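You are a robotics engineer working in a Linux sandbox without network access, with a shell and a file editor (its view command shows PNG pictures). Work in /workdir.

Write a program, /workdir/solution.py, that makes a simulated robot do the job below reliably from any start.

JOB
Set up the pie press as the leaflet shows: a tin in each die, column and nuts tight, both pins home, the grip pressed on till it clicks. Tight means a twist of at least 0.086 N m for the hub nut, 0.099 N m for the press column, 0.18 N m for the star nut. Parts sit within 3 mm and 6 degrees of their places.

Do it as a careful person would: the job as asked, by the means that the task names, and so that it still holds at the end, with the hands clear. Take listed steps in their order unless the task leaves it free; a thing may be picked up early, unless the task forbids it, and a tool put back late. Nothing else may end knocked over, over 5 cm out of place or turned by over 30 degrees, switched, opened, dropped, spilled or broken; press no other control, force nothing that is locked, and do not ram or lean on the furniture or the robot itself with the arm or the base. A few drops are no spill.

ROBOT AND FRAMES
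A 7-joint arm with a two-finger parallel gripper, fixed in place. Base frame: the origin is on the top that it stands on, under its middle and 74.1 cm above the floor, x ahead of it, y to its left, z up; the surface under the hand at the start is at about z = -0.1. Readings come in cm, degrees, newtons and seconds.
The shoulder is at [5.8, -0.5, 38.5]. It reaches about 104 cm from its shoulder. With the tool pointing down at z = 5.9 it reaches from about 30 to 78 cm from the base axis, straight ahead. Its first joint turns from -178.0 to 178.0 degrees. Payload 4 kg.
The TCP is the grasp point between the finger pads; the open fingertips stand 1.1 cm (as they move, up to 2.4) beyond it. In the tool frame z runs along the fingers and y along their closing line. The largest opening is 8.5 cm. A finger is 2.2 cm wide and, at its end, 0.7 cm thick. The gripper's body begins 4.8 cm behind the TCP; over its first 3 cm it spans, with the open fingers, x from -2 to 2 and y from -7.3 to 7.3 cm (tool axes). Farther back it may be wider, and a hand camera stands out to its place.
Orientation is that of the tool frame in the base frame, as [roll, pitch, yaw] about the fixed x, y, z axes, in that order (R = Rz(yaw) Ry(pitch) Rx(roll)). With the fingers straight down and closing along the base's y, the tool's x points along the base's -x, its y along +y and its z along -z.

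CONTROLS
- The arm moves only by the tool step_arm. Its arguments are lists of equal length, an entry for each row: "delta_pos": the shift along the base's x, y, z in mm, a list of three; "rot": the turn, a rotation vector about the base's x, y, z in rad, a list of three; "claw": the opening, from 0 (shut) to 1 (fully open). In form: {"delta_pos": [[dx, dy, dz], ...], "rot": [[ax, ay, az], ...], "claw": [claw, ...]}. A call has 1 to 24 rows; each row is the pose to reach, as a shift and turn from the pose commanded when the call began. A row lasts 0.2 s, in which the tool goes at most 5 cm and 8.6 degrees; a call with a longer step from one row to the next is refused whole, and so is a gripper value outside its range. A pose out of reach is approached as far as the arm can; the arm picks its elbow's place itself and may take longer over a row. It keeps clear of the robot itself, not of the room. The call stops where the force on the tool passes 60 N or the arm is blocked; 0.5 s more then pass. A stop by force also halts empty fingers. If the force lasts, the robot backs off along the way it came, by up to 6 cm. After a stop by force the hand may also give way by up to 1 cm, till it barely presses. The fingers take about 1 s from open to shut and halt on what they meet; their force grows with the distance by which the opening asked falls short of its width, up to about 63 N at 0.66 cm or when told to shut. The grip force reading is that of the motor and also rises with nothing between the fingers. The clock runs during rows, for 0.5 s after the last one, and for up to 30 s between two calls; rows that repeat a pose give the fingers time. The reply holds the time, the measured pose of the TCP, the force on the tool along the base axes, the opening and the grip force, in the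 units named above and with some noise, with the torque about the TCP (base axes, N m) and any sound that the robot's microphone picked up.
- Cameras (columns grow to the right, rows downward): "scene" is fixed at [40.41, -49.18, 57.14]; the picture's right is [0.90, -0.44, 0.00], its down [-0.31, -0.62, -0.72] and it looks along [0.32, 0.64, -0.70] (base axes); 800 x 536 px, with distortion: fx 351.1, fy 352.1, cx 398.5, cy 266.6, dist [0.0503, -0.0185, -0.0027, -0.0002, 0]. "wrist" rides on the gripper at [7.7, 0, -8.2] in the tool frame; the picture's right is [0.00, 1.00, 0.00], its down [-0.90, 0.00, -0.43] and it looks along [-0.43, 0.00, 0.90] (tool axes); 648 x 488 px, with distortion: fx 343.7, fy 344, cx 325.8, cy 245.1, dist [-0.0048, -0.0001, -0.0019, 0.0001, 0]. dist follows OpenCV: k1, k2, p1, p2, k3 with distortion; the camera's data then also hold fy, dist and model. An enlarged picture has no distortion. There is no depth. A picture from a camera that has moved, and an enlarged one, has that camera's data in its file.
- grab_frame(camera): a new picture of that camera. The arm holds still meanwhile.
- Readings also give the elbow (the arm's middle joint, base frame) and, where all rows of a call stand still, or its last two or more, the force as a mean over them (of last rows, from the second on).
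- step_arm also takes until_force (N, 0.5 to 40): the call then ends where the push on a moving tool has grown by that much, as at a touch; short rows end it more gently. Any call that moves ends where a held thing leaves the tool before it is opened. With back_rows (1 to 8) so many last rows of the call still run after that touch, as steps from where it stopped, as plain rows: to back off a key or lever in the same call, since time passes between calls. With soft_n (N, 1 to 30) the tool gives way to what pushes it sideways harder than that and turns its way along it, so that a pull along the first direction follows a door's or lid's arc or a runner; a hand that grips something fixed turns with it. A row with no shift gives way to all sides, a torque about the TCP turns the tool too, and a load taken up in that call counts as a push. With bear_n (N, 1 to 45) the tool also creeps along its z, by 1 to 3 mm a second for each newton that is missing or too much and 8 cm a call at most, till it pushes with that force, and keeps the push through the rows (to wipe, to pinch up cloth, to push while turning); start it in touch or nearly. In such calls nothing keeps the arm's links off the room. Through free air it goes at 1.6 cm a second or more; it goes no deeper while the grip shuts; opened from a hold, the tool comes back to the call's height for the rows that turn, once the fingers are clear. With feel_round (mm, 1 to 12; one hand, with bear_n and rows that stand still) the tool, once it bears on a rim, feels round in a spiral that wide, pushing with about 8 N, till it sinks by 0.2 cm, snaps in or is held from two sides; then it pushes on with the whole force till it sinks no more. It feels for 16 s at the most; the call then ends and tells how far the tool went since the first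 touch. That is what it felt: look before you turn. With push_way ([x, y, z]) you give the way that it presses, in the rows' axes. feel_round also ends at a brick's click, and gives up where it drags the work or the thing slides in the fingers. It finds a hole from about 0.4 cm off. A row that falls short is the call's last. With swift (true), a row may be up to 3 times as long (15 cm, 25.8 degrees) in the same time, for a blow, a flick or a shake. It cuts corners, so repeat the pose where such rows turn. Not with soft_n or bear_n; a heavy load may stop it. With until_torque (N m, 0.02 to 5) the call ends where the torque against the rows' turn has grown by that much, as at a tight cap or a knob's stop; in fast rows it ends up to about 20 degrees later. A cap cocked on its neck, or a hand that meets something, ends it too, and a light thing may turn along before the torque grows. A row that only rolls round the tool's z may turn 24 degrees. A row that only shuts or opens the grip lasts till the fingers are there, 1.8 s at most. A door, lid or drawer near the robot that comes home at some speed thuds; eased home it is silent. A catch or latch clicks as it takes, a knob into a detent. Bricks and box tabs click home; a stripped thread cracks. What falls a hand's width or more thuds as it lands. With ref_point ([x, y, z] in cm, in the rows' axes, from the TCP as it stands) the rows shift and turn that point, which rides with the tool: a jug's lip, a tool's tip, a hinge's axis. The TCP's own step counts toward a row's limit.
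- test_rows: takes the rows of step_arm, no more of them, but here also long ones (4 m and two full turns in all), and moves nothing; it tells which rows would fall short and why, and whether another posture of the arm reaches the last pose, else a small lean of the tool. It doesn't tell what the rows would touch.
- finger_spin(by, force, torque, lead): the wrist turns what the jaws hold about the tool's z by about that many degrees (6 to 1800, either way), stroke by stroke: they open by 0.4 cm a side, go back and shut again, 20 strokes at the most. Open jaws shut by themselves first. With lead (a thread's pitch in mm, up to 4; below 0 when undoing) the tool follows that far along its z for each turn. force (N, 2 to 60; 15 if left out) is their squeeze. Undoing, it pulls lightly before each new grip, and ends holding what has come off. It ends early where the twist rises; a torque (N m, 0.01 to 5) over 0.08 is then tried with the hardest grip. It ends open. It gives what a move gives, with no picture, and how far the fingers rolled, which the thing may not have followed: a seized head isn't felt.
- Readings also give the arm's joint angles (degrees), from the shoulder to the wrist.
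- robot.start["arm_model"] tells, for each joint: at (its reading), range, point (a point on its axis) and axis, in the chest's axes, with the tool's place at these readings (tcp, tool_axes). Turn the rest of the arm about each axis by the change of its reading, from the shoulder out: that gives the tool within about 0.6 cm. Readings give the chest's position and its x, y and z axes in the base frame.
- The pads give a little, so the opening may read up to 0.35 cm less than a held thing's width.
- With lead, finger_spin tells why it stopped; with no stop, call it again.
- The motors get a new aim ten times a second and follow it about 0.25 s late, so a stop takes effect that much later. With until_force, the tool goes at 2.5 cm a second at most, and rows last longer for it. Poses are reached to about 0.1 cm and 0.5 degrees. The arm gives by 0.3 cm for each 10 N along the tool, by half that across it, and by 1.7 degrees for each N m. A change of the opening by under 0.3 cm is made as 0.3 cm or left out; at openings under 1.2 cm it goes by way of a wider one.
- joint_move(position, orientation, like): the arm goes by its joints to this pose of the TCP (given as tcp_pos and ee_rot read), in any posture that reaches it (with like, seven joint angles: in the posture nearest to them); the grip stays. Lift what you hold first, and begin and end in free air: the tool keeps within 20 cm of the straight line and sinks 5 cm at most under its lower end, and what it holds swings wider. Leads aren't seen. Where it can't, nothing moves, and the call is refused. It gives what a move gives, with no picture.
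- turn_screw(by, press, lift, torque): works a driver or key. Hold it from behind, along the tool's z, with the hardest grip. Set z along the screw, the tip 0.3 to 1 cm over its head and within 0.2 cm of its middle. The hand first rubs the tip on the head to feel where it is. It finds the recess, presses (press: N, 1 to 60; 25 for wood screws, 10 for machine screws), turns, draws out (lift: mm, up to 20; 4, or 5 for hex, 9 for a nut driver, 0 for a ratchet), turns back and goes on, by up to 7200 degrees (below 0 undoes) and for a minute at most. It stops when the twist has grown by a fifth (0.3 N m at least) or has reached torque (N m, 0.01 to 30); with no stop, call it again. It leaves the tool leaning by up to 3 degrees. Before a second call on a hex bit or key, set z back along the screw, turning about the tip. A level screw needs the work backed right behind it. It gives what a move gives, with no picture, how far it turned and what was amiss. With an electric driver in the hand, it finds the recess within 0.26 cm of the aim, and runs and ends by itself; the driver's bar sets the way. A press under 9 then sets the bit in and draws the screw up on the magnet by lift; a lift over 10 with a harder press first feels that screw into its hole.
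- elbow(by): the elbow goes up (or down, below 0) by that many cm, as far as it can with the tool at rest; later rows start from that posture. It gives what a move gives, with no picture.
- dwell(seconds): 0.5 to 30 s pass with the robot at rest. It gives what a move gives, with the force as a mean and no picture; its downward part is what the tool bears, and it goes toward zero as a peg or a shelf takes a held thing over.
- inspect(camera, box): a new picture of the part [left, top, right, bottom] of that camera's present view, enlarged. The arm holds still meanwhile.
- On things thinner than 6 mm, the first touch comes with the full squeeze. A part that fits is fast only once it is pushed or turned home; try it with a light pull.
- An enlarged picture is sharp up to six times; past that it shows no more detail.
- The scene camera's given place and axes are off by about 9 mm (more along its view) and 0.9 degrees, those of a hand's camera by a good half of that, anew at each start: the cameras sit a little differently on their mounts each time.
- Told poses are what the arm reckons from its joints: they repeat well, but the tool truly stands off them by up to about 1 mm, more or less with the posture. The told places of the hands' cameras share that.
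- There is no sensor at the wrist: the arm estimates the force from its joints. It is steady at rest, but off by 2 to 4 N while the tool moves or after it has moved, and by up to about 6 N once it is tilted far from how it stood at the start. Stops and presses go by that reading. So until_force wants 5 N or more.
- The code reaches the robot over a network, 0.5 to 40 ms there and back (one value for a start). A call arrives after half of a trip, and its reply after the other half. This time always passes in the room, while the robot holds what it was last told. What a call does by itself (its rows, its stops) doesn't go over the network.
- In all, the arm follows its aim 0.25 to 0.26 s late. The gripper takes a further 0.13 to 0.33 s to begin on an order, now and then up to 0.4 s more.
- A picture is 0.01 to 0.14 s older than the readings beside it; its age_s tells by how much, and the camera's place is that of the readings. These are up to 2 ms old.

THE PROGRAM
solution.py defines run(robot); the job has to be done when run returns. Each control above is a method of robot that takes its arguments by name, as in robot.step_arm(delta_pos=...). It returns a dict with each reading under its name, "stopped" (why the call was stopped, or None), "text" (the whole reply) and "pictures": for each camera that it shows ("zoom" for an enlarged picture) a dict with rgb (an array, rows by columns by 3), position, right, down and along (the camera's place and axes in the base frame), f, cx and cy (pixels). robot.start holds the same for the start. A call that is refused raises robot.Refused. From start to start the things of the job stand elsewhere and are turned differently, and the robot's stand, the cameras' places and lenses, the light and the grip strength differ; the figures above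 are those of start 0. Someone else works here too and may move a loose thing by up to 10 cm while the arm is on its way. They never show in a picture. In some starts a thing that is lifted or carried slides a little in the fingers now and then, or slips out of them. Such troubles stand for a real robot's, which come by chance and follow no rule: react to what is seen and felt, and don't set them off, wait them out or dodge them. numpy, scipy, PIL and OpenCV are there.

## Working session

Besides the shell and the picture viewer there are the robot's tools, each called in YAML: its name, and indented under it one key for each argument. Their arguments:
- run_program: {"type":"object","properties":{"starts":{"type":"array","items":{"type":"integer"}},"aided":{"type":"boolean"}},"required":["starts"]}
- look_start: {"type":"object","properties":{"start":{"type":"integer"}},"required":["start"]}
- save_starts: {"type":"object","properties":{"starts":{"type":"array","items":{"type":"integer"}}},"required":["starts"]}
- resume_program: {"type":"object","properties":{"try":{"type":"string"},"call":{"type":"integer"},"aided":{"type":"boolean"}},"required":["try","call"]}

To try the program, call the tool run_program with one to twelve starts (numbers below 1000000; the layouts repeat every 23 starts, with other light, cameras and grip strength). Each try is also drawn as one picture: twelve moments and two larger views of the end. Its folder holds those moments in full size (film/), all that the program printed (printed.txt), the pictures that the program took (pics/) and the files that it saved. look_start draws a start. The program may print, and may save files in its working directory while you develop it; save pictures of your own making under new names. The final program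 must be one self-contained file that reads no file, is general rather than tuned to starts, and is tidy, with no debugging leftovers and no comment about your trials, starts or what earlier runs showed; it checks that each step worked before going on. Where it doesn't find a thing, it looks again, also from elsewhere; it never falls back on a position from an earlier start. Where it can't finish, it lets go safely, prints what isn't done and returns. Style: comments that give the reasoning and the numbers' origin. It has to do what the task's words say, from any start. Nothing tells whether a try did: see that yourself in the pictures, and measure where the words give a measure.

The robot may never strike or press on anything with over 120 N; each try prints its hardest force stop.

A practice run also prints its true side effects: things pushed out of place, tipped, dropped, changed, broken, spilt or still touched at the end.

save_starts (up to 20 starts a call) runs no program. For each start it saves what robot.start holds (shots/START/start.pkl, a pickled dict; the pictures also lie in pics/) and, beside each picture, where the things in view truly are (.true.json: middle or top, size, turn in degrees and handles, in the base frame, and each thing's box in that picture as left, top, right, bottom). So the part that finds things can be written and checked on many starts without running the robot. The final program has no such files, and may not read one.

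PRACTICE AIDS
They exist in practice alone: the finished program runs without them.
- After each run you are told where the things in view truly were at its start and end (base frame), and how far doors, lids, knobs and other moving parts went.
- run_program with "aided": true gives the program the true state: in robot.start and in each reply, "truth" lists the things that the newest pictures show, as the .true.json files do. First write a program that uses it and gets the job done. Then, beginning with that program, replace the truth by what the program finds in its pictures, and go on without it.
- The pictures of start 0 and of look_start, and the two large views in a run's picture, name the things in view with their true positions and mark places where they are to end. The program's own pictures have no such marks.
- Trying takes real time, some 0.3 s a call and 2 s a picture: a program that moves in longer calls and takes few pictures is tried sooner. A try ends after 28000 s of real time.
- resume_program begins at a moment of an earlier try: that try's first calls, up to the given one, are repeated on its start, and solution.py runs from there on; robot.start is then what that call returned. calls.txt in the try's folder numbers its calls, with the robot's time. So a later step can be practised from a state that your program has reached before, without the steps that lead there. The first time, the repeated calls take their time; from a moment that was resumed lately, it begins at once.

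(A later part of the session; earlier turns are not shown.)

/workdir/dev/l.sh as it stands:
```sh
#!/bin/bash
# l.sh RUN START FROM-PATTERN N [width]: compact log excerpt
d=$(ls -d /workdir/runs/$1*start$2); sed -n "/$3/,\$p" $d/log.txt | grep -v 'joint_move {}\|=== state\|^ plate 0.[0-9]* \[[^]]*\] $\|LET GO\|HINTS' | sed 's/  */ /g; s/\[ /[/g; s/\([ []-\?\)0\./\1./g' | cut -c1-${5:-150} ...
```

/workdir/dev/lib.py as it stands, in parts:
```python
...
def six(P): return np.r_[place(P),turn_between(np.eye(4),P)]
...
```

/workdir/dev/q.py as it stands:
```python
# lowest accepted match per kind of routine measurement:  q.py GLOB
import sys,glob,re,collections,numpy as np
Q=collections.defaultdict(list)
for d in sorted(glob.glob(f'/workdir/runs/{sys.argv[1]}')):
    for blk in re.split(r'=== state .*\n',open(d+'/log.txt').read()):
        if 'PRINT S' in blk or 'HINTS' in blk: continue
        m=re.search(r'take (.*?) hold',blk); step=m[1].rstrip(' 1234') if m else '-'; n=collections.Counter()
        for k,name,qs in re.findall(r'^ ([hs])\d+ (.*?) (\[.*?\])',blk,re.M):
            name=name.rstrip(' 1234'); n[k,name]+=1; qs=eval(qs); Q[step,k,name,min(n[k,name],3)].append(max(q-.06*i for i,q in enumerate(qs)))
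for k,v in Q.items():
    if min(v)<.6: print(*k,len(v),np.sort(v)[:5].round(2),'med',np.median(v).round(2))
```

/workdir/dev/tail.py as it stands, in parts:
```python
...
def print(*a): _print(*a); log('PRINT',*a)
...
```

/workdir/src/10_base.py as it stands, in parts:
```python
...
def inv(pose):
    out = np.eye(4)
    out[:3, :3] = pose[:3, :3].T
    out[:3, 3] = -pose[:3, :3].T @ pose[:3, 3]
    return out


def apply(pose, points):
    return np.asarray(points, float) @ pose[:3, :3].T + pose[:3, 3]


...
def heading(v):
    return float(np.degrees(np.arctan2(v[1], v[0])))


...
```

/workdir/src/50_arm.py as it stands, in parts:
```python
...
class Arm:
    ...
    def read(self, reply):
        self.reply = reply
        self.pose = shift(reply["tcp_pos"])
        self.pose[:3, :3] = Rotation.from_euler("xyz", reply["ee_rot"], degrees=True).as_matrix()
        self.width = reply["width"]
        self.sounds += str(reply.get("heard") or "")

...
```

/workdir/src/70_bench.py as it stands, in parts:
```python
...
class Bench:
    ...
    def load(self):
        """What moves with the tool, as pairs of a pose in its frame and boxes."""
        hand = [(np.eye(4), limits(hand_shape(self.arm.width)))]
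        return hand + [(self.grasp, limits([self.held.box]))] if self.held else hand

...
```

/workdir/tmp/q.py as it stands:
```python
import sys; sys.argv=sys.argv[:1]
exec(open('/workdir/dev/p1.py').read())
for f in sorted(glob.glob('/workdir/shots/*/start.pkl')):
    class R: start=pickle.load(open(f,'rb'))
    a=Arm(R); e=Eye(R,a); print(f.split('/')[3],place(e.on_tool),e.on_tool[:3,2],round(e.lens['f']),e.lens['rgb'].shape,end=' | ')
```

View /workdir/tmp/v.png

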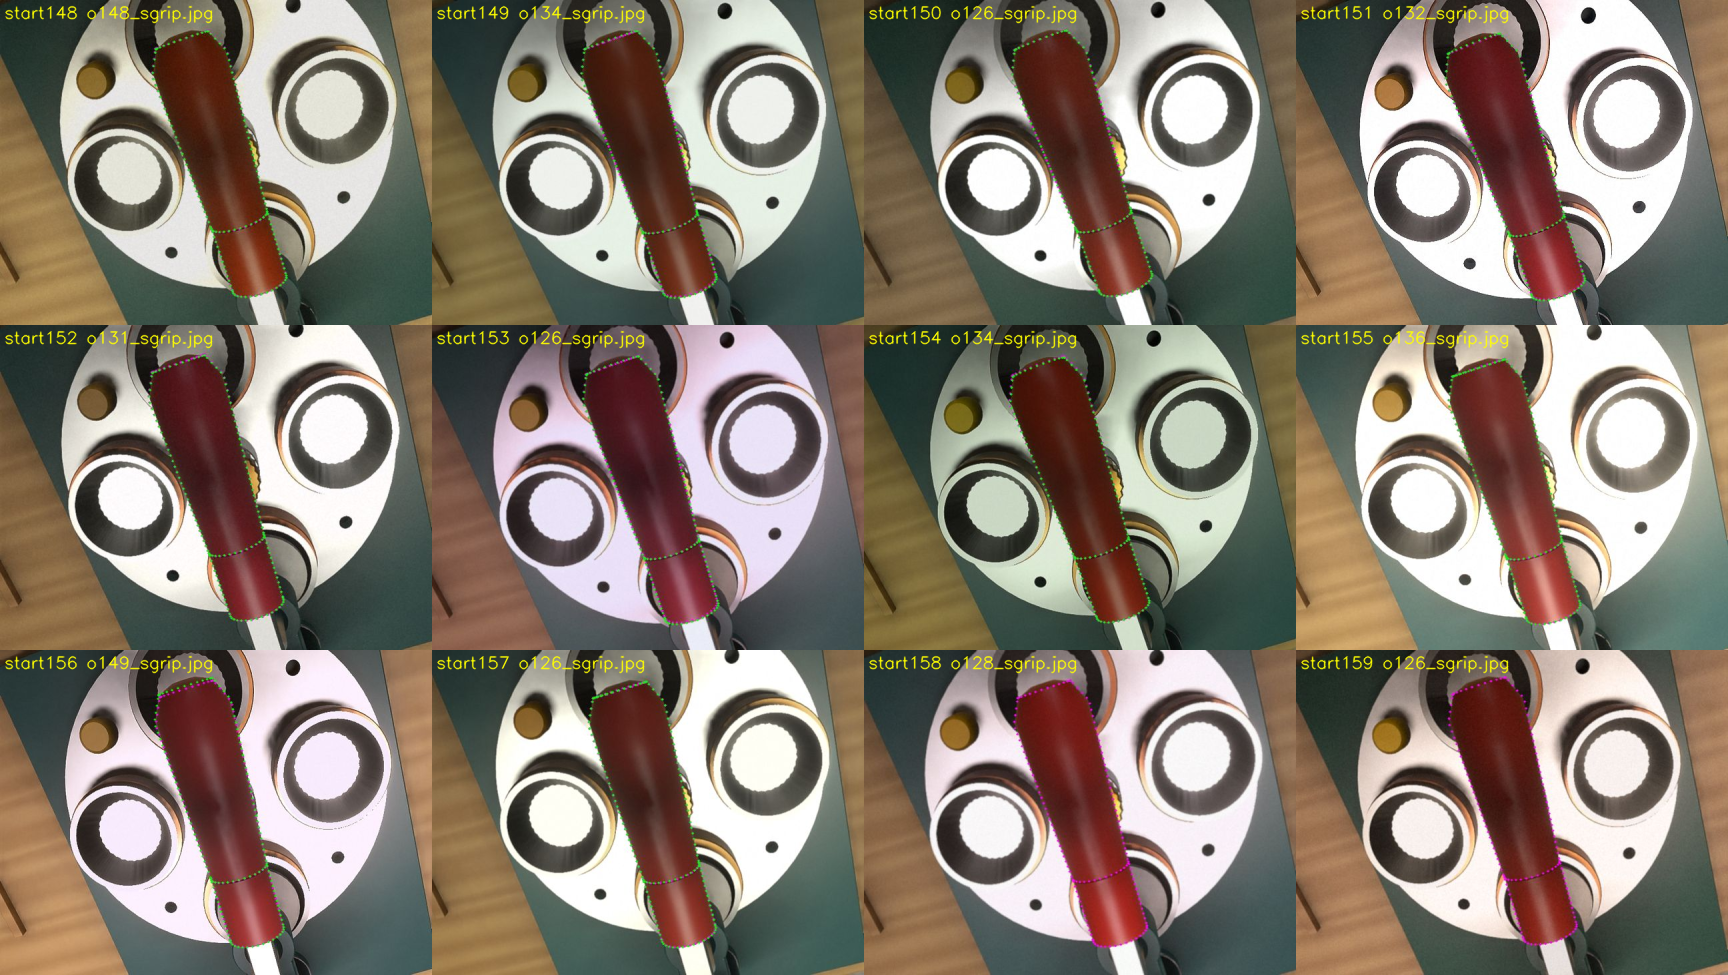

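View /workdir/runs/037_start156/film.png

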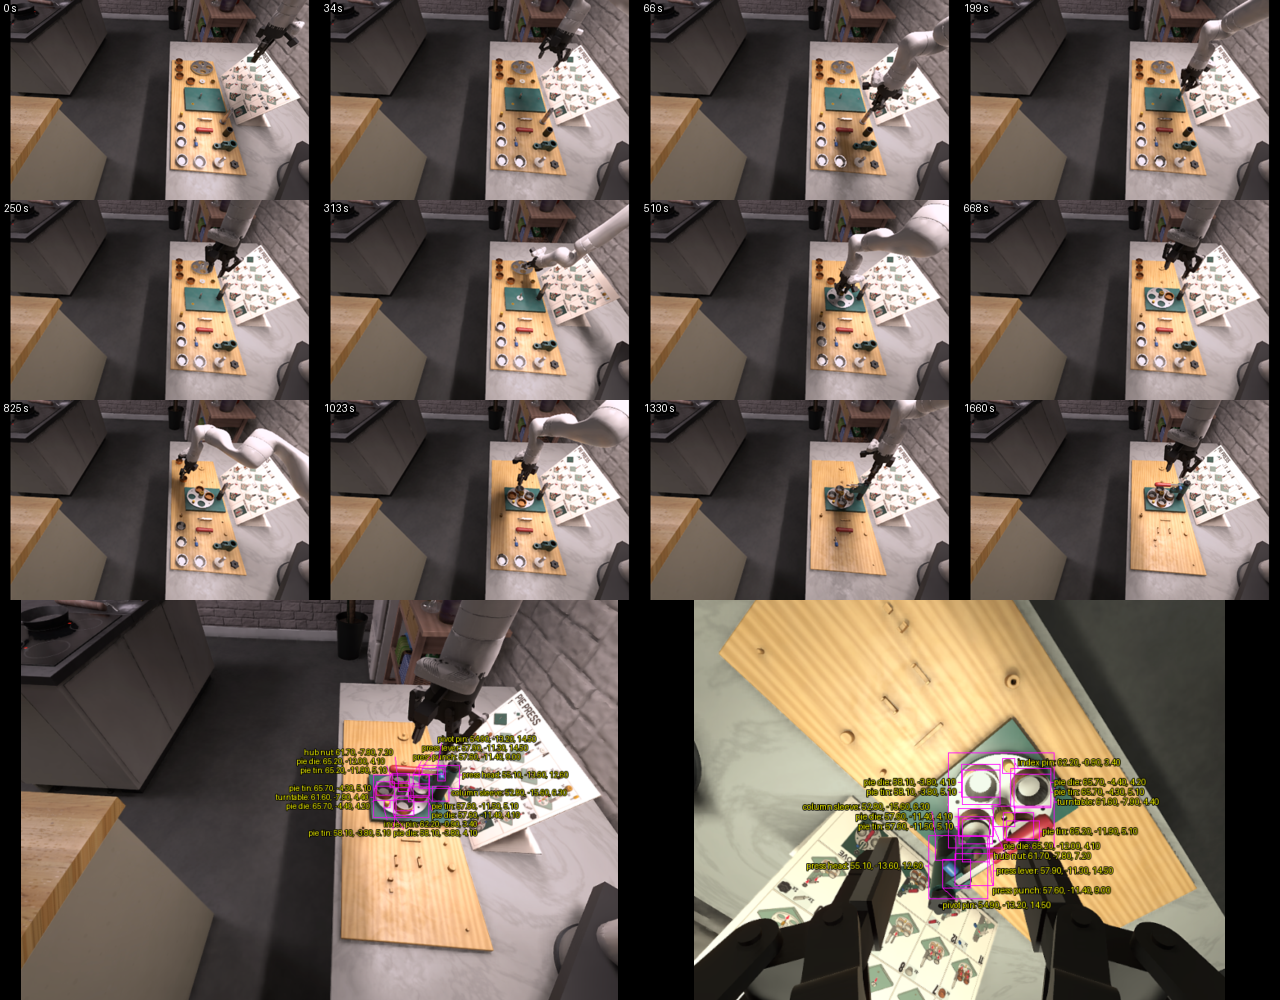

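```bash
cd /workdir && dev/l.sh 037 156 'FOUND lever' 60 130 | grep -v 'visit\|tin '; ls runs/037_start156/o1[23]* | xargs -n1 basename | tr '\n' ' '
```

```text
 FOUND lever [11.77 2.61 -1.05] ax[-. . 1.] 
 s115 head [.79] [-. .02 . .09 -. -.05] 
 head at [.03 11.82 7.01 .21 . -.09] board yaw 131.6
take lever hold 1 lean 15 twist 39 cost 9.7 load .64 call 572
 s116 lever [.67, .79] [-. .01 . . -. .28] 
 gripped .99 92.0 [-.7, 1.8, .7] [-15 53 -9 116 -74 4 121]
 h117 lever [.74] [-.01 -.01 .03 .07 .62 -.21] 
 h118 lever [.74] [.01 -.01 -.02 -.02 .08 .05] 
 offer [. . .] [-3 38 26 96 -39 49 91]
 push [.03 .02 -. ] dF [-1.12 -.21 -.2 ] .99 91.8 call 584
 h119 lever [.8] [-.02 -. .03 .03 .51 -.11] 
 push [.03 -.01 . ] dF [.15 -.13 .2 ] .99 91.9 call 586
 s120 lever [.83] [-.02 .06 -.02 -.01 .01 -.13] 
take star nut hold 0 lean 5 twist 39 cost 1.8 load .5 call 597
 s121 star nut [.72, .76] [.15 .28 . . . -.01] 
 gripped 3.36 80.5 [.7, 1.2, 1.2] [36 50 0 137 -40 -4 75]
 h122 star nut [.77, .77] [-.04 -.01 .03 .01 .11 -. ] 
 h123 star nut [.74, .74, .74] [-.05 -.01 .01 .01 -.09 -. ] 
 offer124 [.01 .07 .05] [7 44 43 87 -28 65 53]
 push [-.01 .05 .36] STOP dF [.95 .63 .5 ] 3.36 80.2 call 611
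 h125 star nut [.69, .69, .69, .69] [. .03 . .01 . -.01] 
take star nut hold 0 lean 0 twist 30 cost .0 load .71 call 614
 s126 star nut [.71, .76] [-.06 -.01 . . . -.02] 
 !call 621 finger_spin {'fingers rolled': 960.0, 'strokes': 6} [16.3, 51.3, 60.5, 95.9, -48.9, 62.8, -170.2] [38.11, 8.5, 64.3]
 !call 622 finger_spin {'fingers rolled': 710.0, 'strokes': 5} [14.6, 49.7, 56.7, 95.9, -46.4, 60.7, -162.8] [37.6, 7.42, 65.31]
 !call 623 finger_spin {'stopped': 'the twist at the wrist rose to the torque asked for', 'fingers rolled': 483.0, 'strokes': 5} [
 s127 star nut [.79, .8] [-.04 .03 .01 .01 .01 .39] 
take pivot pin hold 0 lean 0 twist -75 cost 4.9 load .66 call 635
 s128 pivot pin [.9] [.14 .04 . -. . 2.42] 
 gripped 1.53 78.5 [.2, 1.1, 1.6] [55 60 45 110 -68 41 -13]
 h129 pivot pin [.91] [-.01 -.02 .02 . .03 . ] 
 h130 pivot pin [.94] [-.03 .03 .02 . .01 .01] 
 s131 head [.49] [-.01 -.01 .01 -.01 . -.09] 
 head at [.02 11.81 7.02 .2 . -.18] board yaw 131.6
 push [.02 .02 .12] dF [.29 1.96 3.45] 1.53 77.9 call 649
 h132 pivot pin [.77, .83] [-. -.04 -. -. -.01 -.03] 
 s133 head [.64] [.04 .05 .02 .25 -. -2.16] 
 head at [.06 11.85 7.03 .46 . -2.34] board yaw 131.6
 s134 pivot pin [.9] [.03 .05 -.02 -1.34 -1.1 .12] 
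 s135 head [.65] [.03 -.01 -.01 .01 -. .05] 
 head at [.08 11.84 7.03 .47 . -2.29] board yaw 131.6
 s136 head [.67] [-.08 .01 -.02 .14 -. 2.67] 
 head at [.01 11.85 7. .61 -.01 .38] board yaw 131.6
 s137 lever [.8] [-.04 .02 -.02 . . -2.16] 
take grip hold 0 lean 0 twist 29 cost .1 load .64 call 675
 s138 grip [.7, .84] [.17 .12 . -. . .11] WIDE [.17 .12 -. -.86 -1.9 .07] 
 gripped 2.31 87.5 [-.2, 1.7, 1.1] [30 53 23 114 -52 21 76]
 h139 grip [.78, .77] [-.02 -.01 . . -.37 .05] 
 h140 grip [.73, .72, .73] [-.04 -.03 . . -.17 -.06] 
 offer141 [-.1 .02 -.05] [14 57 39 70 -36 63 66]
 push [-.06 -.02 .01] dF [1.41 . -.13] 2.31 87.1 call 688
 h142 grip [.78, .79] [-.01 .01 .02 . .13 -.03] 
 !call 690 step_arm {'heard': 'snap'} [12.0, 53.5, 37.9, 79.1, -35.7, 58.9, 72.9] [39.38, 6.41, 63.2]
 push 12 [. .03 .22] dF [-.68 -.9 3.33] 2.31 86.7 call 690
 s143 head [.68] [.05 .03 -.01 .05 . -.53] 
 head at [.06 11.88 6.99 .66 -.01 -.16] board yaw 131.6
 s144 lever [.89] [-.05 .03 -. -. . .29] 
 s145 grip [.84] [.01 .01 .03 1.02 -1.24 -.02] 
o120_slever.jpg o121_sstarnut.jpg o122_hstarnut.jpg o123_hstarnut.jpg o124_fstarnut.jpg o125_hstarnut.jpg o126_sstarnut.jpg o127_sstarnut.jpg o128_spivotpin.jpg o129_hpivotpin.jpg o130_hpivotpin.jpg o131_shead.jpg o132_hpivotpin.jpg o133_shead.jpg o134_spivotpin.jpg o135_shead.jpg o136_shead.jpg o137_slever.jpg o138_sgrip.jpg o139_hgrip.jpg 
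```

```bash
cd /workdir && cat > dev/fin.py <<'E'
exec(open('/workdir/dev/lib.py').read())
for d in sorted(glob.glob(f'/workdir/runs/{sys.argv[1]}*')):
    _,poses,st=pickle.load(open(sorted(glob.glob(d+'/v*.pkl'))[-1],'rb')); P=inv(st['poses']['plate'])
    g=P@poses[-1]; h=P@st['poses']['head']; l=P@st['poses']['lever']
    print(d[-3:],'grip mid',apply(g,4.45*Z),'axis deg',np.degrees(g[[0,2],2]).round(1),'head yaw %.1f lever yaw %.1f'%(heading(h[:3,0]),heading(l[:3,0])),'plate',six(inv(st['board'])@st['poses']['plate'])[[0,1,5]])
E
python3 dev/fin.py 037; python3 dev/q.py '037*' | head -30; grep -c 'turntable is not in' runs/02[567]*/printed.txt | grep -v ':0'; grep -h -A2 'take turntable' runs/037*/log.txt | grep gripped | cut -c1-40 | tr '\n' ' '
```

```text
148 grip mid [-0.21 -1.13 11.58] axis deg [-1.2 -3.9] head yaw 0.1 lever yaw -1.3 plate [0. 0. 0.]
149 grip mid [-0.18 -1.14 11.76] axis deg [-1.  -2.6] head yaw -0.4 lever yaw -1.1 plate [0. 0. 0.]
150 grip mid [-0.01 -1.12 11.79] axis deg [ 0.  -2.5] head yaw 0.1 lever yaw 0.8 plate [0. 0. 0.]
151 grip mid [ 0.   -1.05 11.75] axis deg [-0.1 -2.1] head yaw -0.1 lever yaw -0.3 plate [0. 0. 0.]
152 grip mid [-0.19 -1.16 11.68] axis deg [-1.2 -3. ] head yaw -0.4 lever yaw -1.7 plate [0. 0. 0.]
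153 grip mid [-0.19 -1.1  11.76] axis deg [-0.7 -2.4] head yaw -0.7 lever yaw -0.8 plate [0. 0. 0.]
154 grip mid [-0.1  -1.1  11.65] axis deg [-0.6 -3.3] head yaw -0.7 lever yaw -0.9 plate [0. 0. 0.]
155 grip mid [-0.16 -1.14 11.8 ] axis deg [-0.9 -2.5] head yaw -0.5 lever yaw -1.0 plate [0. 0. 0.]
156 grip mid [-0.37 -1.09 11.92] axis deg [-2.1 -0.8] head yaw -0.2 lever yaw -2.2 plate [0. 0. 0.]
157 grip mid [-0.11 -1.11 11.79] axis deg [-0.4 -2.7] head yaw -0.1 lever yaw -0.5 plate [0. 0. 0.]
158 grip mid [-0.27 -1.15 11.81] axis deg [-1.5 -1.9] head yaw 0.6 lever yaw -1.9 plate [0. 0. 0.]
159 grip mid [-0.47 -1.17 11.82] axis deg [-2.4 -2. ] head yaw -0.2 lever yaw -1.6 plate [0. 0. 0.]
hub nut s hub nut 1 11 [0.59 0.6  0.6  0.61 0.61] med 0.62
hub nut h hub nut 2 11 [0.57 0.6  0.61 0.62 0.62] med 0.63
hub nut h hub nut 3 11 [0.59 0.62 0.62 0.62 0.63] med 0.64
die s die 1 45 [0.1  0.71 0.74 0.75 0.75] med 0.81
tin s tin 1 47 [0.16 0.25 0.75 0.78 0.78] med 0.83
pivot pin s head 1 12 [0.49 0.52 0.52 0.53 0.54] med 0.58
pivot pin s head 2 12 [0.56 0.57 0.57 0.59 0.61] med 0.61
grip s head 1 12 [0.59 0.62 0.63 0.63 0.64] med 0.64
runs/026_start120/printed.txt:1
 gripped 2.75 62.2 [1.6, 0.9, -0.8] [-39  gripped 2.75 61.1 [-0.1, 1.3, -1.3] [-2  gripped 2.81 41.2 [-0.8, 2.2, 4.7] [-38  gripped 2.81 41.4 [0.0, 2.2, 3.9] [-23   gripped 2.79 25.4 [-3.8, -1.4, 1.1] [-4  gripped 2.79 56.9 [0.5, 1.1, 2.0] [-35   gripped 2.8 34.2 [-0.4, 0.3, 1.4] [-42   gripped 2.8 61.8 [1.1, 0.9, 1.8] [-30    gripped 2.88 57.8 [-0.5, 0.1, 1.0] [  1  gripped 2.76 89.2 [0.5, 1.2, 1.4] [-40   gripped 2.81 30.2 [0.7, -1.5, -0.6] [-3  gripped 2.75 74.3 [-0.3, -4.5, 1.8] [-3  gripped 2.76 92.6 [-3.2, -3.0, 0.8] [-3 
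```

```bash
cd /workdir && for p in sleeve washer; do for d in runs/031*; do grep -B3 "=== state $p " $d/log.txt | grep "^ s[0-9]* $p" | awk -v d=${d: -3} '{printf "%s %s t%s; ", d,$1,$(NF-2)}'; done; echo; done; for d in runs/031*; do grep -B3 "=== state lever " $d/log.txt | grep "^ s[0-9]* lever" | awk -v d=${d: -3} '{printf "%s %s y%s; ", d,$1,$NF}'; done
```

```text
136 s26 t0; 137 s12 t0; 138 s12 t0; 139 s12 t0; 140 s12 t0; 141 s29 t0; 144 s12 t0; 146 s28 t0; 147 s36 t0; 
136 s42 t0; 137 s18 t0; 138 s18 t0; 139 s18 t0; 140 s18 t0; 141 s40 t180; 142 s43 t0; 143 s45 t180; 144 s18 t0; 145 s24 t0; 146 s42 t0; 147 s48 t0; 
136 s205 y-43.0; 137 s141 y135.0; 140 s165 y-41.0; 144 s166 y-43.0; 145 s163 y-49.0; 146 s281 y-43.0; 
```

```bash
cd /workdir && wc -l src/*.py && awk 'length>120' src/*.py | head
```

```text
    84 src/10_base.py
   149 src/20_solids.py
    94 src/30_kit.py
   240 src/40_vision.py
   234 src/50_arm.py
   177 src/60_plan.py
   230 src/65_room.py
   367 src/70_bench.py
   458 src/80_job.py
  2033 total
# Notes (pie press)
Leaflet (tmp/leaflet.png): 1 plate; 2 column on stud; 3 sleeve on column + washer on spindle; 4 turntable; 5 hub nut + index pin;
6 four dies; 7 four tins; 8 punch in the tin next to the column; 9 head over column+punch stem; 10 lever in the head's slot + star nut;
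11 pivot pin (from the index pin's side); 12 grip on the lever tang (click).
Kit layout on the board is the same in all starts; board yaw 128..143 deg, shifted; far die at the limit of reach (104 cm). Start 3 does not run.
Arm = Kinova Gen3 + Robotiq 2F-85. dev/lib0.py + dev/eN.py -> solution.py for experiments.
```

```bash
cd /workdir && cat src/80_job.py
```

```text
# ---------------------------------------------------------------------------
# Handling a part.
# ---------------------------------------------------------------------------

TOUCH = 8.0         # N: clear of the force reading's noise, and well under the 20 that slide the press

# Sideways offsets to try when a part stops at a hole's mouth. The chamfers guide it in from
# about 0.1 cm off, so neighbouring tries lie about that far apart.
AROUND = [0 * X] * 2 + [apply(turn(angle * Z), radius * X) for radius, count in ((0.12, 6), (0.24, 10))
                        for angle in np.arange(count) * 360 / count]
ACROSS = [offset * X for offset in (0, -0.05, 0.05, 0, -0.1, 0.1, -0.05, 0.05, -0.15, 0.15, -0.1, 0.1, -0.2, 0.2)]


class Fitter(Bench):
    """Picks parts up, pushes them into their places and lets them go."""

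    def pick(self, part, seat, above=0.0):
        """Lifts a part so that it can be left `above` its seat. If it lies badly for that, it is first
        set down another way, or what hems it in is moved. Returns the goal, turned to suit the hold."""
        part.seat, goal = seat, seat @ shift(above * Z)
        for other in self.loose_near(part, seat, 0.3):
            if not self.move_aside(other):
                self.drag_out(other)
                self.search(other)
        for _ in range(8):
            self.search(part)
            room = self.room(part)
            direct = room.transfer(part, part.pose, goal)
            if direct.hold:
                if self.take(part, direct):
                    self.lift()
                    return direct.end
            elif (stage := room.detour(part, goal)).hold:
                self.move_over(part, stage)
            elif not any(self.room(part, other).detour(part, goal).hold and self.move_aside(other)
                         for other in self.loose_near(part, part.pose, 6)[:3]):
                self.drag_out(part)
        raise Trouble(f"the {part.name} can't be taken as it lies")

    def move_aside(self, part):
        """Takes a part to the handiest free spot, and tells whether there is a way to do so."""
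        self.search(part)
        room = self.room(part)
        transfers = [room.transfer(part, part.pose, spot) for spot in room.free_poses(part)]
        best = min(transfers, key=lambda transfer: transfer.cost, default=Transfer())
        if best.hold:
            self.move_over(part, best)
        return bool(best.hold)

    def drag_out(self, part):
        """Where the fingers can't get round a part, their shut tips press on it and draw it toward the
        open. A round part rolls out from under them, so they start behind its top and go only 2.2 cm."""
        room, points = self.room(part), part.points()
        way, aside = 2.2 * room.way_out(part), (points - part.middle()) * (X + Y)
        merits = points[:, 2] - 0.15 * (aside * (aside + way)).sum(1)
        for top in points[best_apart(merits - merits.min(), points, 4, 0.8)]:
            # Leaning tips touch with their lower edge.
            tools = [tool_pose(top, yaw, lean) @ shift(-np.sign(lean), 0, -fingertip(0))
                     for yaw in range(0, 360, 15) for lean in (0, 5, -5, 20, -20, 35, -35, 50, -50)]
            costs = vec(*[room.cost(tool, [0]) + room.cost(shift(way) @ tool, [0]) for tool in tools])
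            if costs.min() < np.inf:
                self.arm.open_to(0)
                self.travel(shift(2 * Z) @ tools[costs.argmin()])
                self.arm.slide(-2.6 * Z, pace=0.12, until_force=0.75 * TOUCH)
                self.arm.wipe(way, TOUCH)
                self.arm.slide(3 * Z, pace=0.5)
                part.lost_at = shift(way) @ part.pose
                return
        raise Trouble(f"the fingers can't get at the {part.name}")

    def move_over(self, part, transfer):
        """Takes a part to a free spot."""
        if self.take(part, transfer):
            self.lift()
            self.bring(shift(3 * Z) @ transfer.end)
            self.push(shift(-0.1 * Z) @ transfer.end)
            self.release(transfer.end)

    def take(self, part, transfer):
        """Pinches a part. Returns False if a last look shows that it is no longer where it was."""
        arm, hold, tool, expected = self.arm, transfer.hold, transfer.tool, part.pose
        points = part.points(inv(tool))
        clear = fingertip(hold.width) - points[abs(points[:, 0]) < 1.5, 2].min()    # fingertips just off the part
        arm.open_to(hold.width + part.gap(hold))
        self.travel(expected @ tool @ shift(-(clear + 2) * Z))
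        if shoulder_load(arm.pose, part.mass) > 0.95 and arm.reply["elbow"][2] > SHOULDER[2] + 5:
            arm.swing_elbow_out()
        if not self.sight(part) or abs(part.points() - part.points(expected)).max() > 1.0:
            return False
        if hold is not part.holds[0]:
            part.pose = self.ground(part).laid_flat(part, part.pose)
        arm.glide(part.pose @ tool @ shift(-(clear + 0.3) * Z))
        # A washer that lies flat is so thin that the fingertips have to go right down onto the top.
        beyond = 0.3 if part.shape is WASHER and hold.bite < 0.1 else 0.0
        arm.move(part.pose @ tool @ shift(beyond * Z), pace=0.4, until_force=1.5 * TOUCH)
        self.hold = hold
        if place(inv(part.pose @ tool) @ arm.pose)[2] < -NEARLY:
            self.blocked.append(part.pose @ tool)
            part.lost_at = part.pose
            raise Trouble(f"the fingers met something on the way to the {part.name}")
        arm.open_to(hold.width - part.squeeze)
        grasp = inv(arm.pose) @ part.pose
        self.held, self.grasp = part, shift(-apply(grasp, hold.point)[1] * Y) @ grasp
        self.check_grip()
        return True

    def lift(self):
        """Raises the held part off its peg, or draws it out of its hole. At full stretch the arm may
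        lack the strength; then it draws the part toward itself as it rises."""
        part, height = self.held, self.arm.pose[2, 3]
        self.arm.slide(3.2 * (part.seat[:3, 2] if part.is_entered() else Z), pace=0.5, until_force=3 * TOUCH)
        self.check_grip()
        if self.arm.pose[2, 3] < height + 2 and shoulder_load(self.arm.pose, part.mass) > 0.95:
            self.arm.slide(6 * unit((SHOULDER - place(self.arm.pose)) * (X + Y)), pace=0.5, until_force=2 * TOUCH)
        self.look_in_hand()

    def bring(self, pose):
        """Carries the held part to a pose, and sees how it is held there."""
        self.travel(pose @ inv(self.grasp))
        self.look_in_hand()

    def short_of(self, goal):
        return apply(inv(goal), place(self.arm.pose @ self.grasp))[2]

    def push(self, goal, force=TOUCH):
        """Moves the held part to a pose, or as far as it goes with a force. A stop takes a quarter
        of a second, so the rows are as short as one call allows, down to 1.5 mm."""
        tool = goal @ inv(self.grasp)
        self.arm.move(tool, pace=max(0.15, norm(place(tool) - place(self.arm.aim)) / 23), until_force=force)
        self.check_grip()

    def try_insert(self, goal, depth, beyond, nearly=NEARLY):
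        """Pushes the held part `depth` along the goal's -z, aiming `beyond` the goal so that it
        seats. Tells whether it went in; if not, it is drawn back."""
        self.arm.glide(goal @ shift((depth + 0.25) * Z) @ inv(self.grasp), pace=1.5)
        self.check_grip()
        self.push(goal @ shift(-beyond * Z))
        self.look_in_hand()
        if self.short_of(goal) < nearly:
            return True
        self.arm.slide(max(0.3, depth + 0.25 - self.short_of(goal)) * goal[:3, 2], pace=1.0)
        self.check_grip()
        return False

    def insert(self, goal, depth, beyond=0.3, offsets=AROUND, nearly=NEARLY):
        """Tries the goal and then places a little to its side. Returns the one where the part went in."""
        for offset in offsets:
            if self.try_insert(goal @ shift(offset), depth, beyond, nearly):
                return goal @ shift(offset)
        raise Trouble(f"the {self.held.name} does not go in")

    def release(self, pose):
        """Leaves the held part, which should come to rest at the pose."""
        self.held.pose, self.held = pose, None
        self.back_off()

    def back_off(self):
        """Opens the fingers and draws them back far enough to see what they were round."""
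        self.arm.open_to(max(self.arm.width, self.hold.width + GAP))
        self.arm.glide(self.arm.aim @ shift(-(self.hold.bite + 4.5) * Z), pace=1.5)
        self.hold = None

    def let_go(self):
        """Frees the hand after trouble. A held part goes back to where it was taken from, or as far
        toward there as the hand gets, and is lowered till it touches."""
        if self.held:
            with suppress(Trouble):
                self.travel(shift(3 * Z) @ self.held.pose @ inv(self.grasp))
        if self.held:
            height = (self.arm.pose @ self.grasp)[2, 3] - self.held.pose[2, 3]
            self.arm.slide(-(height + 0.1) * Z, pace=0.2, until_force=TOUCH)
            self.release(self.arm.pose @ self.grasp)
        if self.hold:
            self.back_off()


# ---------------------------------------------------------------------------
# The leaflet's steps. Seats are given in the press frame; their heights are
# the sums of the sizes of the parts beneath.
# ---------------------------------------------------------------------------

ON_STUD = shift(COLUMN_Y * Y)
ON_TANG = shift(-5.2 * Y) @ Z_TO_FRONT      # the grip in the lever's frame
IN_HEAD = shift(PIVOT + (1.09 - 3.2) * X) @ Z_TO_X      # the pivot pin, with its knob at the head's cheek
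THREAD = 0.68       # how far above its seat a screwed part rests on the thread's start
# Dies are taken from near to far. The farthest needs a flat hand, so it gets the side toward the robot.
STATIONS = [shift(DIE_RING * way) for way in (Y, -X, -Y, X)]
# Light parts that a falling one could knock out of their seats, each with the part that locks it in.
LOCKS = {"tin 1": "punch", "tin 2": None, "tin 3": None, "tin 4": None, "punch": "head", "lever": "pivot pin"}


class Assembly(Fitter):

    def steps(self):
        """Each part in the leaflet's order, with what fits it. The twists asked are about twice the
        job's, since the wrist's torque is only an estimate; the leads are those of M10 and M8."""
        yield "column", partial(self.screw_on, seat=ON_STUD, stud=1.42, lead=1.5, torque=0.2, guides=["plate"])
        # With a drop, the fingers can't go all the way: the column's top, the plate or the die is in their way.
        yield "sleeve", partial(self.put, seat=ON_STUD @ shift(0.8 * Z), depth=13.8, guides=["column"], drop=1.9)
        yield "washer", partial(self.put, seat=np.eye(4), depth=5.06, guides=["spindle"], drop=0.85)
        yield "turntable", partial(self.put, seat=shift(0.3 * Z), depth=4.76, guides=["plate", "sleeve", "column"])
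        yield "hub nut", partial(self.screw_on, seat=shift(3.87 * Z), stud=1.2, lead=1.25, torque=0.18,
                                 guides=["spindle", "turntable"])
        yield "index pin", self.fit_index_pin
        for k, station in enumerate(STATIONS, 1):
            yield f"die {k}", partial(self.put, seat=station @ shift(0.43 * Z), depth=0.87, guides=["turntable"])
        for k, station in enumerate(STATIONS, 1):
            yield f"tin {k}", partial(self.put, seat=station @ shift(1.65 * Z), depth=1.5, drop=0.65)
        yield "punch", partial(self.put, seat=STATIONS[0] @ shift(1.76 * Z), depth=2.1, drop=0.02)
        yield "head", partial(self.put, seat=ON_STUD @ shift(7.0 * Z), depth=7.6)
        yield "lever", self.fit_lever
        yield "star nut", partial(self.screw_on, seat=ON_STUD @ shift(13.4 * Z), stud=1.2, lead=1.25, torque=0.32,
                                  guides=["column"])
        yield "pivot pin", self.fit_pivot_pin
        yield "grip", self.fit_grip

    def missing(self):
        return [name for name, _ in self.steps() if name not in self.fixed_to_press]

    def assemble(self):
        """Fits the first part that is missing, till none is. After trouble it frees the hand, sees
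        how things lie and tries again."""
        fits, setbacks = dict(self.steps()), Counter()
        while self.missing():
            part = self.bodies[self.missing()[0]]
            try:
                if setbacks[part]:
                    self.take_stock(part)
                else:
                    self.withdraw()
                    self.before, self.blocked = self.overview(), []
                fits[part.name](part)
                self.fixed_to_press.append(part.name)
                if not self.missing():
                    self.review(["tin 2", "tin 3", "tin 4", "grip"])
            except Trouble as trouble:
                setbacks[part] += 1
                if setbacks[part] > 6:
                    raise
                print(f"Setback at the {part.name}: {trouble}.")
                self.let_go()

    def take_stock(self, part):
        """Finds a part that was lost, and looks at those that it may have knocked."""
        hints = self.changed_spots()
        self.search(part, hints)
        for other in self.parts:
            apart = min(norm((spot - other.middle())[:2]) for spot in (part.middle(), *hints))
            if other is not part and apart < other.radius + 3:
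                if other.name not in self.fixed_to_press:
                    self.visit(other)
                elif other.name in LOCKS and LOCKS[other.name] not in self.fixed_to_press:
                    self.review([other.name])

    def review(self, names):
        """Checks that fitted parts are still in their places."""
        for name in names:
            self.fixed_to_press.remove(name)
            if not self.visit(self.bodies[name]):
                raise Trouble(f"the {name} is out of its place")
            self.fixed_to_press.append(name)

    def offer(self, goal, depth, guides):
        """Brings the held part to 2.5 cm before its hole. The arm's error changes with its posture,
        so the guides, the bodies round the hole, are measured from there. Returns the goal corrected."""
        self.bring(goal @ shift((depth + 2.5) * Z))
        if not guides:
            return goal
        mouth = apply(goal, depth * Z)
        view = self.eye.look_at([mouth], 12 if "plate" in guides else max(3.0, self.held.box.high[0] + 0.5))
        terms = [(view, body.shape, self.screens(body, mouth), lambda x, body=body: (view.pose, shift(x) @ body.pose))
                 for body in map(self.bodies.get, guides)]
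        return shift(fit_edges(terms, np.zeros(3), (0.1, 0.1, 0.03), (0.12, 0.08, 0.04, 0.02))) @ goal

    def confirm(self, part, likely=SEATED):
        """Checks in a picture that a part sits at the pose where it was left. Returns the pose seen."""
        left_at = part.pose
        if not self.sight(part, likely):
            raise Trouble(f"the {part.name} does not show in its place")
        if not part.sits_at(left_at):
            part.lost_at = part.pose
            raise Trouble(f"the {part.name} sits askew")
        seen = part.pose
        part.centre_on(part.seat)
        return seen

    def put(self, part, seat, depth, guides=(), drop=0.0):
        """Lowers a part over or into others; with a `drop`, it is let go that far above its seat."""
        if part.sits_at(self.press @ seat):     # it has slipped out of the fingers right into its place
            part.centre_on(self.press @ seat)
            return
        goal = self.offer(self.pick(part, self.press @ seat, drop), depth - drop, guides)
        self.insert(goal, depth - drop, beyond=0.0 if drop else 0.3)
        self.release(goal @ shift(-drop * Z))
        self.confirm(part)

    def screw_on(self, part, seat, stud, lead, torque, guides):
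        """Sets a part on a stud of that length and turns it till it is tight."""
        seat = self.press @ seat
        if not any(part.sits_at(seat @ shift(height * Z)) for height in np.linspace(0, THREAD, 5)):
            goal = self.offer(self.pick(part, seat @ shift(THREAD * Z)), stud - THREAD, guides)
            self.insert(goal, stud - THREAD)
            # The fingers turn about the tool's z; a part off that axis would wrench at the stud.
            if norm(place(self.grasp)[:2]) > 0.2 or norm(swing(-Z, self.grasp[:3, 2])) > 2.5:
                self.release(goal)
        if not self.held and not self.take(part, self.room(part).from_above(part)):
            raise Trouble(f"the {part.name} is not on its stud")
        for _ in range(5):      # a call gives two to three turns, and the threads are six long
            stopped = self.arm.call("finger_spin", by=1800, lead=lead, torque=torque)["stopped"]
            if stopped:
                break
        part.seat = seat
        self.release(seat)
        self.confirm(part, SEATED._replace(turns=grid((0, 0, part.repeat / 2), 3), spread=SEATED.spread[:5] + (30,)))
        if "torque asked" not in (stopped or ""):
            raise Trouble(f"the {part.name} did not come tight ({stopped})")

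    def fit_index_pin(self, pin):
        """The pin goes through the turntable into the plate. If the turntable has turned, the pin
        is first put into it alone and draws it round."""
        goal = self.pick(pin, self.press @ shift(BUSH - 1.1 * Z))
        turntable = self.bodies["turntable"]
        self.bring(goal @ shift(4.9 * Z))
        turned = Leeway((0.03, 0.03, 0, 0, 0, 20), (0, 0, 0), 0.2, grid((0, 0, 45), 2))
        found = self.measure(turntable, turntable.pose, turntable.pose, turned, ASKEW)
        if found is None:
            raise Trouble("the turntable does not show in its place")
        offset = min((apply(found @ turn(90 * k * Z), BUSH) - place(goal) for k in range(4)), key=norm) * (X + Y)
        if norm(offset) > 0.12:
            self.insert(shift(offset) @ goal @ shift(1.5 * Z), 0.9, beyond=0.0)
            self.push(goal @ shift(1.5 * Z))
            self.arm.slide(2 * Z, pace=1.0)
        turntable.pose = self.press @ shift(0.3 * Z)
        goal = self.offer(goal, 2.4, ["turntable"])
        self.insert(goal, 2.4)
        self.release(goal)
        self.confirm(pin)

    def sight_head(self):
        """Even under a tight star nut the head can swivel about the column, with all that it carries."""
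        head = self.bodies["head"]
        swivelled = Leeway((0.08, 0.08, 0.03, 0.2, 0, 4), (0.1, 0.1, 0), 0.1, grid((0, 0, 9), 1.5))
        # It can't leave the column, and its dark sides show poorly, so a weaker match will do.
        found = self.measure(head, head.pose, head.pose, swivelled, to_beat=0.33)
        if found is None:
            raise Trouble("the head does not show in its place")
        change = found @ inv(head.pose)
        for name in {"punch", "head", "lever", "pivot pin", "grip"}.intersection(self.fixed_to_press):
            self.bodies[name].pose = change @ self.bodies[name].pose

    def look_at_head(self):
        """Measures the head from above and in front, much as the hand stands for lever and grip."""
        self.arm.open_to(5.0)
        self.travel(self.eye.viewpoint(apply(self.bodies["head"].pose, PIVOT - 3.5 * Y), 20,
                                       heading(self.press[:3, 1]), 0))
        self.sight_head()

    def square_head(self):
        """Each degree of swivel takes the punch 1.1 mm off its tin's middle. A pinch of the punch's
        guide, which is 2.8 cm wide, centres it again."""
        head, yaw = self.bodies["head"], heading(self.press[:3, 1])
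        for allowed in (0.8, 1.1, 1.4, 1.7):
            self.look_at_head()
            swivel = wrap(heading(head.pose[:3, 1]) - yaw)
            if abs(swivel) < allowed:
                return
            tool = tool_pose(apply(head.pose @ turn(-swivel * Z), (0, -6.4, 1.5 + fingertip(2.8))), yaw)
            self.travel(shift(5.5 * Z) @ tool)
            self.arm.move(tool, pace=0.4, until_force=TOUCH)
            if norm(place(self.arm.pose) - place(tool)) < NEARLY:
                self.arm.open_to(2.6)
                self.arm.open_to(5.0)
            self.arm.glide(shift(5.5 * Z) @ tool, pace=1.5)
        raise Trouble("the head does not stay over the tin")

    def fit_lever(self, lever):
        """The slot is hardly wider than the lever. The lever goes in 0.3 cm clear of the slot's back,
        so that only the sideways fit matters, and is then slid back till the cross holes meet."""
        self.look_at_head()
        goal = self.pick(lever, self.bodies["head"].pose @ shift(PIVOT - 0.05 * Z))
        ahead = self.offer(goal @ shift(-0.3 * Y), 1.65, [])
        self.push(self.insert(ahead, 1.65, beyond=-0.1, offsets=ACROSS, nearly=0.7) @ shift(0, 0.3, 0.05))
        self.release(goal)
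        lever.pose = self.confirm(lever)
        if abs(apply(inv(goal), place(lever.pose))[1]) > 0.15:      # what the pin's point can still draw in
            raise Trouble("the lever's hole is not in line with the head's")

    def fit_pivot_pin(self, pin):
        """The pin's friction swivels the head away from it. That jams a pin which lags the head and
        frees one which leads, so the pin is offered 1.5 degrees ahead of the head as it then stands."""
        head = self.bodies["head"]
        in_head = inv(head.pose) @ self.pick(pin, head.pose @ IN_HEAD)
        for offset in [0 * X] + AROUND[:8]:
            self.bring(head.pose @ in_head @ shift(5.7 * Z))
            self.sight_head()
            pin.seat = head.pose @ turn_about(PIVOT, -1.5 * Z) @ in_head
            if self.try_insert(pin.seat @ shift(offset), 3.2, beyond=0.2):
                self.release(pin.seat)
                self.sight_head()
                pin.pose = pin.seat = head.pose @ in_head
                self.confirm(pin, SEATED._replace(spread=(0.08, 0.08, 0.05, 2, 2, 2)))
                return
        self.fixed_to_press.remove("lever")     # it may have shifted in its slot, so it is seated anew
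        raise Trouble("the pivot pin does not go in")

    def sight_lever(self):
        lever = self.bodies["lever"]
        side_play = Leeway((0.15, 0.05, 0.02, 0, 0, 3), (0.3, 0, 0), 0.1, grid((0, 0, 4.5), 1.5))
        found = self.measure(lever, lever.pose, lever.pose, side_play)
        if found is None:
            raise Trouble("the lever does not show in its place")
        lever.pose = found

    def has_clicked(self):
        return "click" in self.arm.sounds or "snap" in self.arm.sounds

    def fit_grip(self, grip):
        """The lever has side play, so its tang is measured first. The grip is pushed harder only
        once it is on the tang, and is let go only after the click."""
        lever = self.bodies["lever"]
        if not (self.has_clicked() and norm(grip.middle() - grip.middle(lever.pose @ ON_TANG)) < 1):
            self.square_head()
            self.sight_lever()
            goal = self.offer(self.pick(grip, level(lever.pose) @ ON_TANG), 2.4, ["lever"])
            self.arm.sounds = ""
            self.click_home(self.insert(goal @ shift(1.2 * Z), 1.2, beyond=0.0) @ shift(-1.2 * Z))
        self.square_head()
        self.sight_lever()
        grip.pose = level(lever.pose) @ turn(2 * X) @ ON_TANG       # its weight sinks the lever onto the punch
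        if not self.sight(grip, SEATED._replace(spread=(0.15, 0.15, 0.1, 1, 1, 2))):
            raise Trouble("the grip does not show on the lever")

    def click_home(self, goal):
        for force in (12, 18, 26, 34, 40):
            # The arm gives by 0.15 cm for each 10 N, so the aim has to lie that much deeper.
            self.push(goal @ shift(-(0.1 + 0.015 * force) * Z), force)
            if self.has_clicked():
                self.release(goal)
                return
            self.look_in_hand()
        self.arm.slide(4 * goal[:3, 2], pace=0.5)
        raise Trouble("the grip did not click")


def run(robot):
    job = Assembly(robot)
    try:
        job.survey()
        job.assemble()
        print("The pie press is set up.")
    except (Trouble, robot.Refused) as trouble:
        print(f"Stopped: {trouble}. Not fitted: {', '.join(job.missing()) or 'nothing'}.")
        with suppress(Trouble, robot.Refused):
            job.let_go()
    with suppress(Trouble, robot.Refused):
        job.arm.rest()
```

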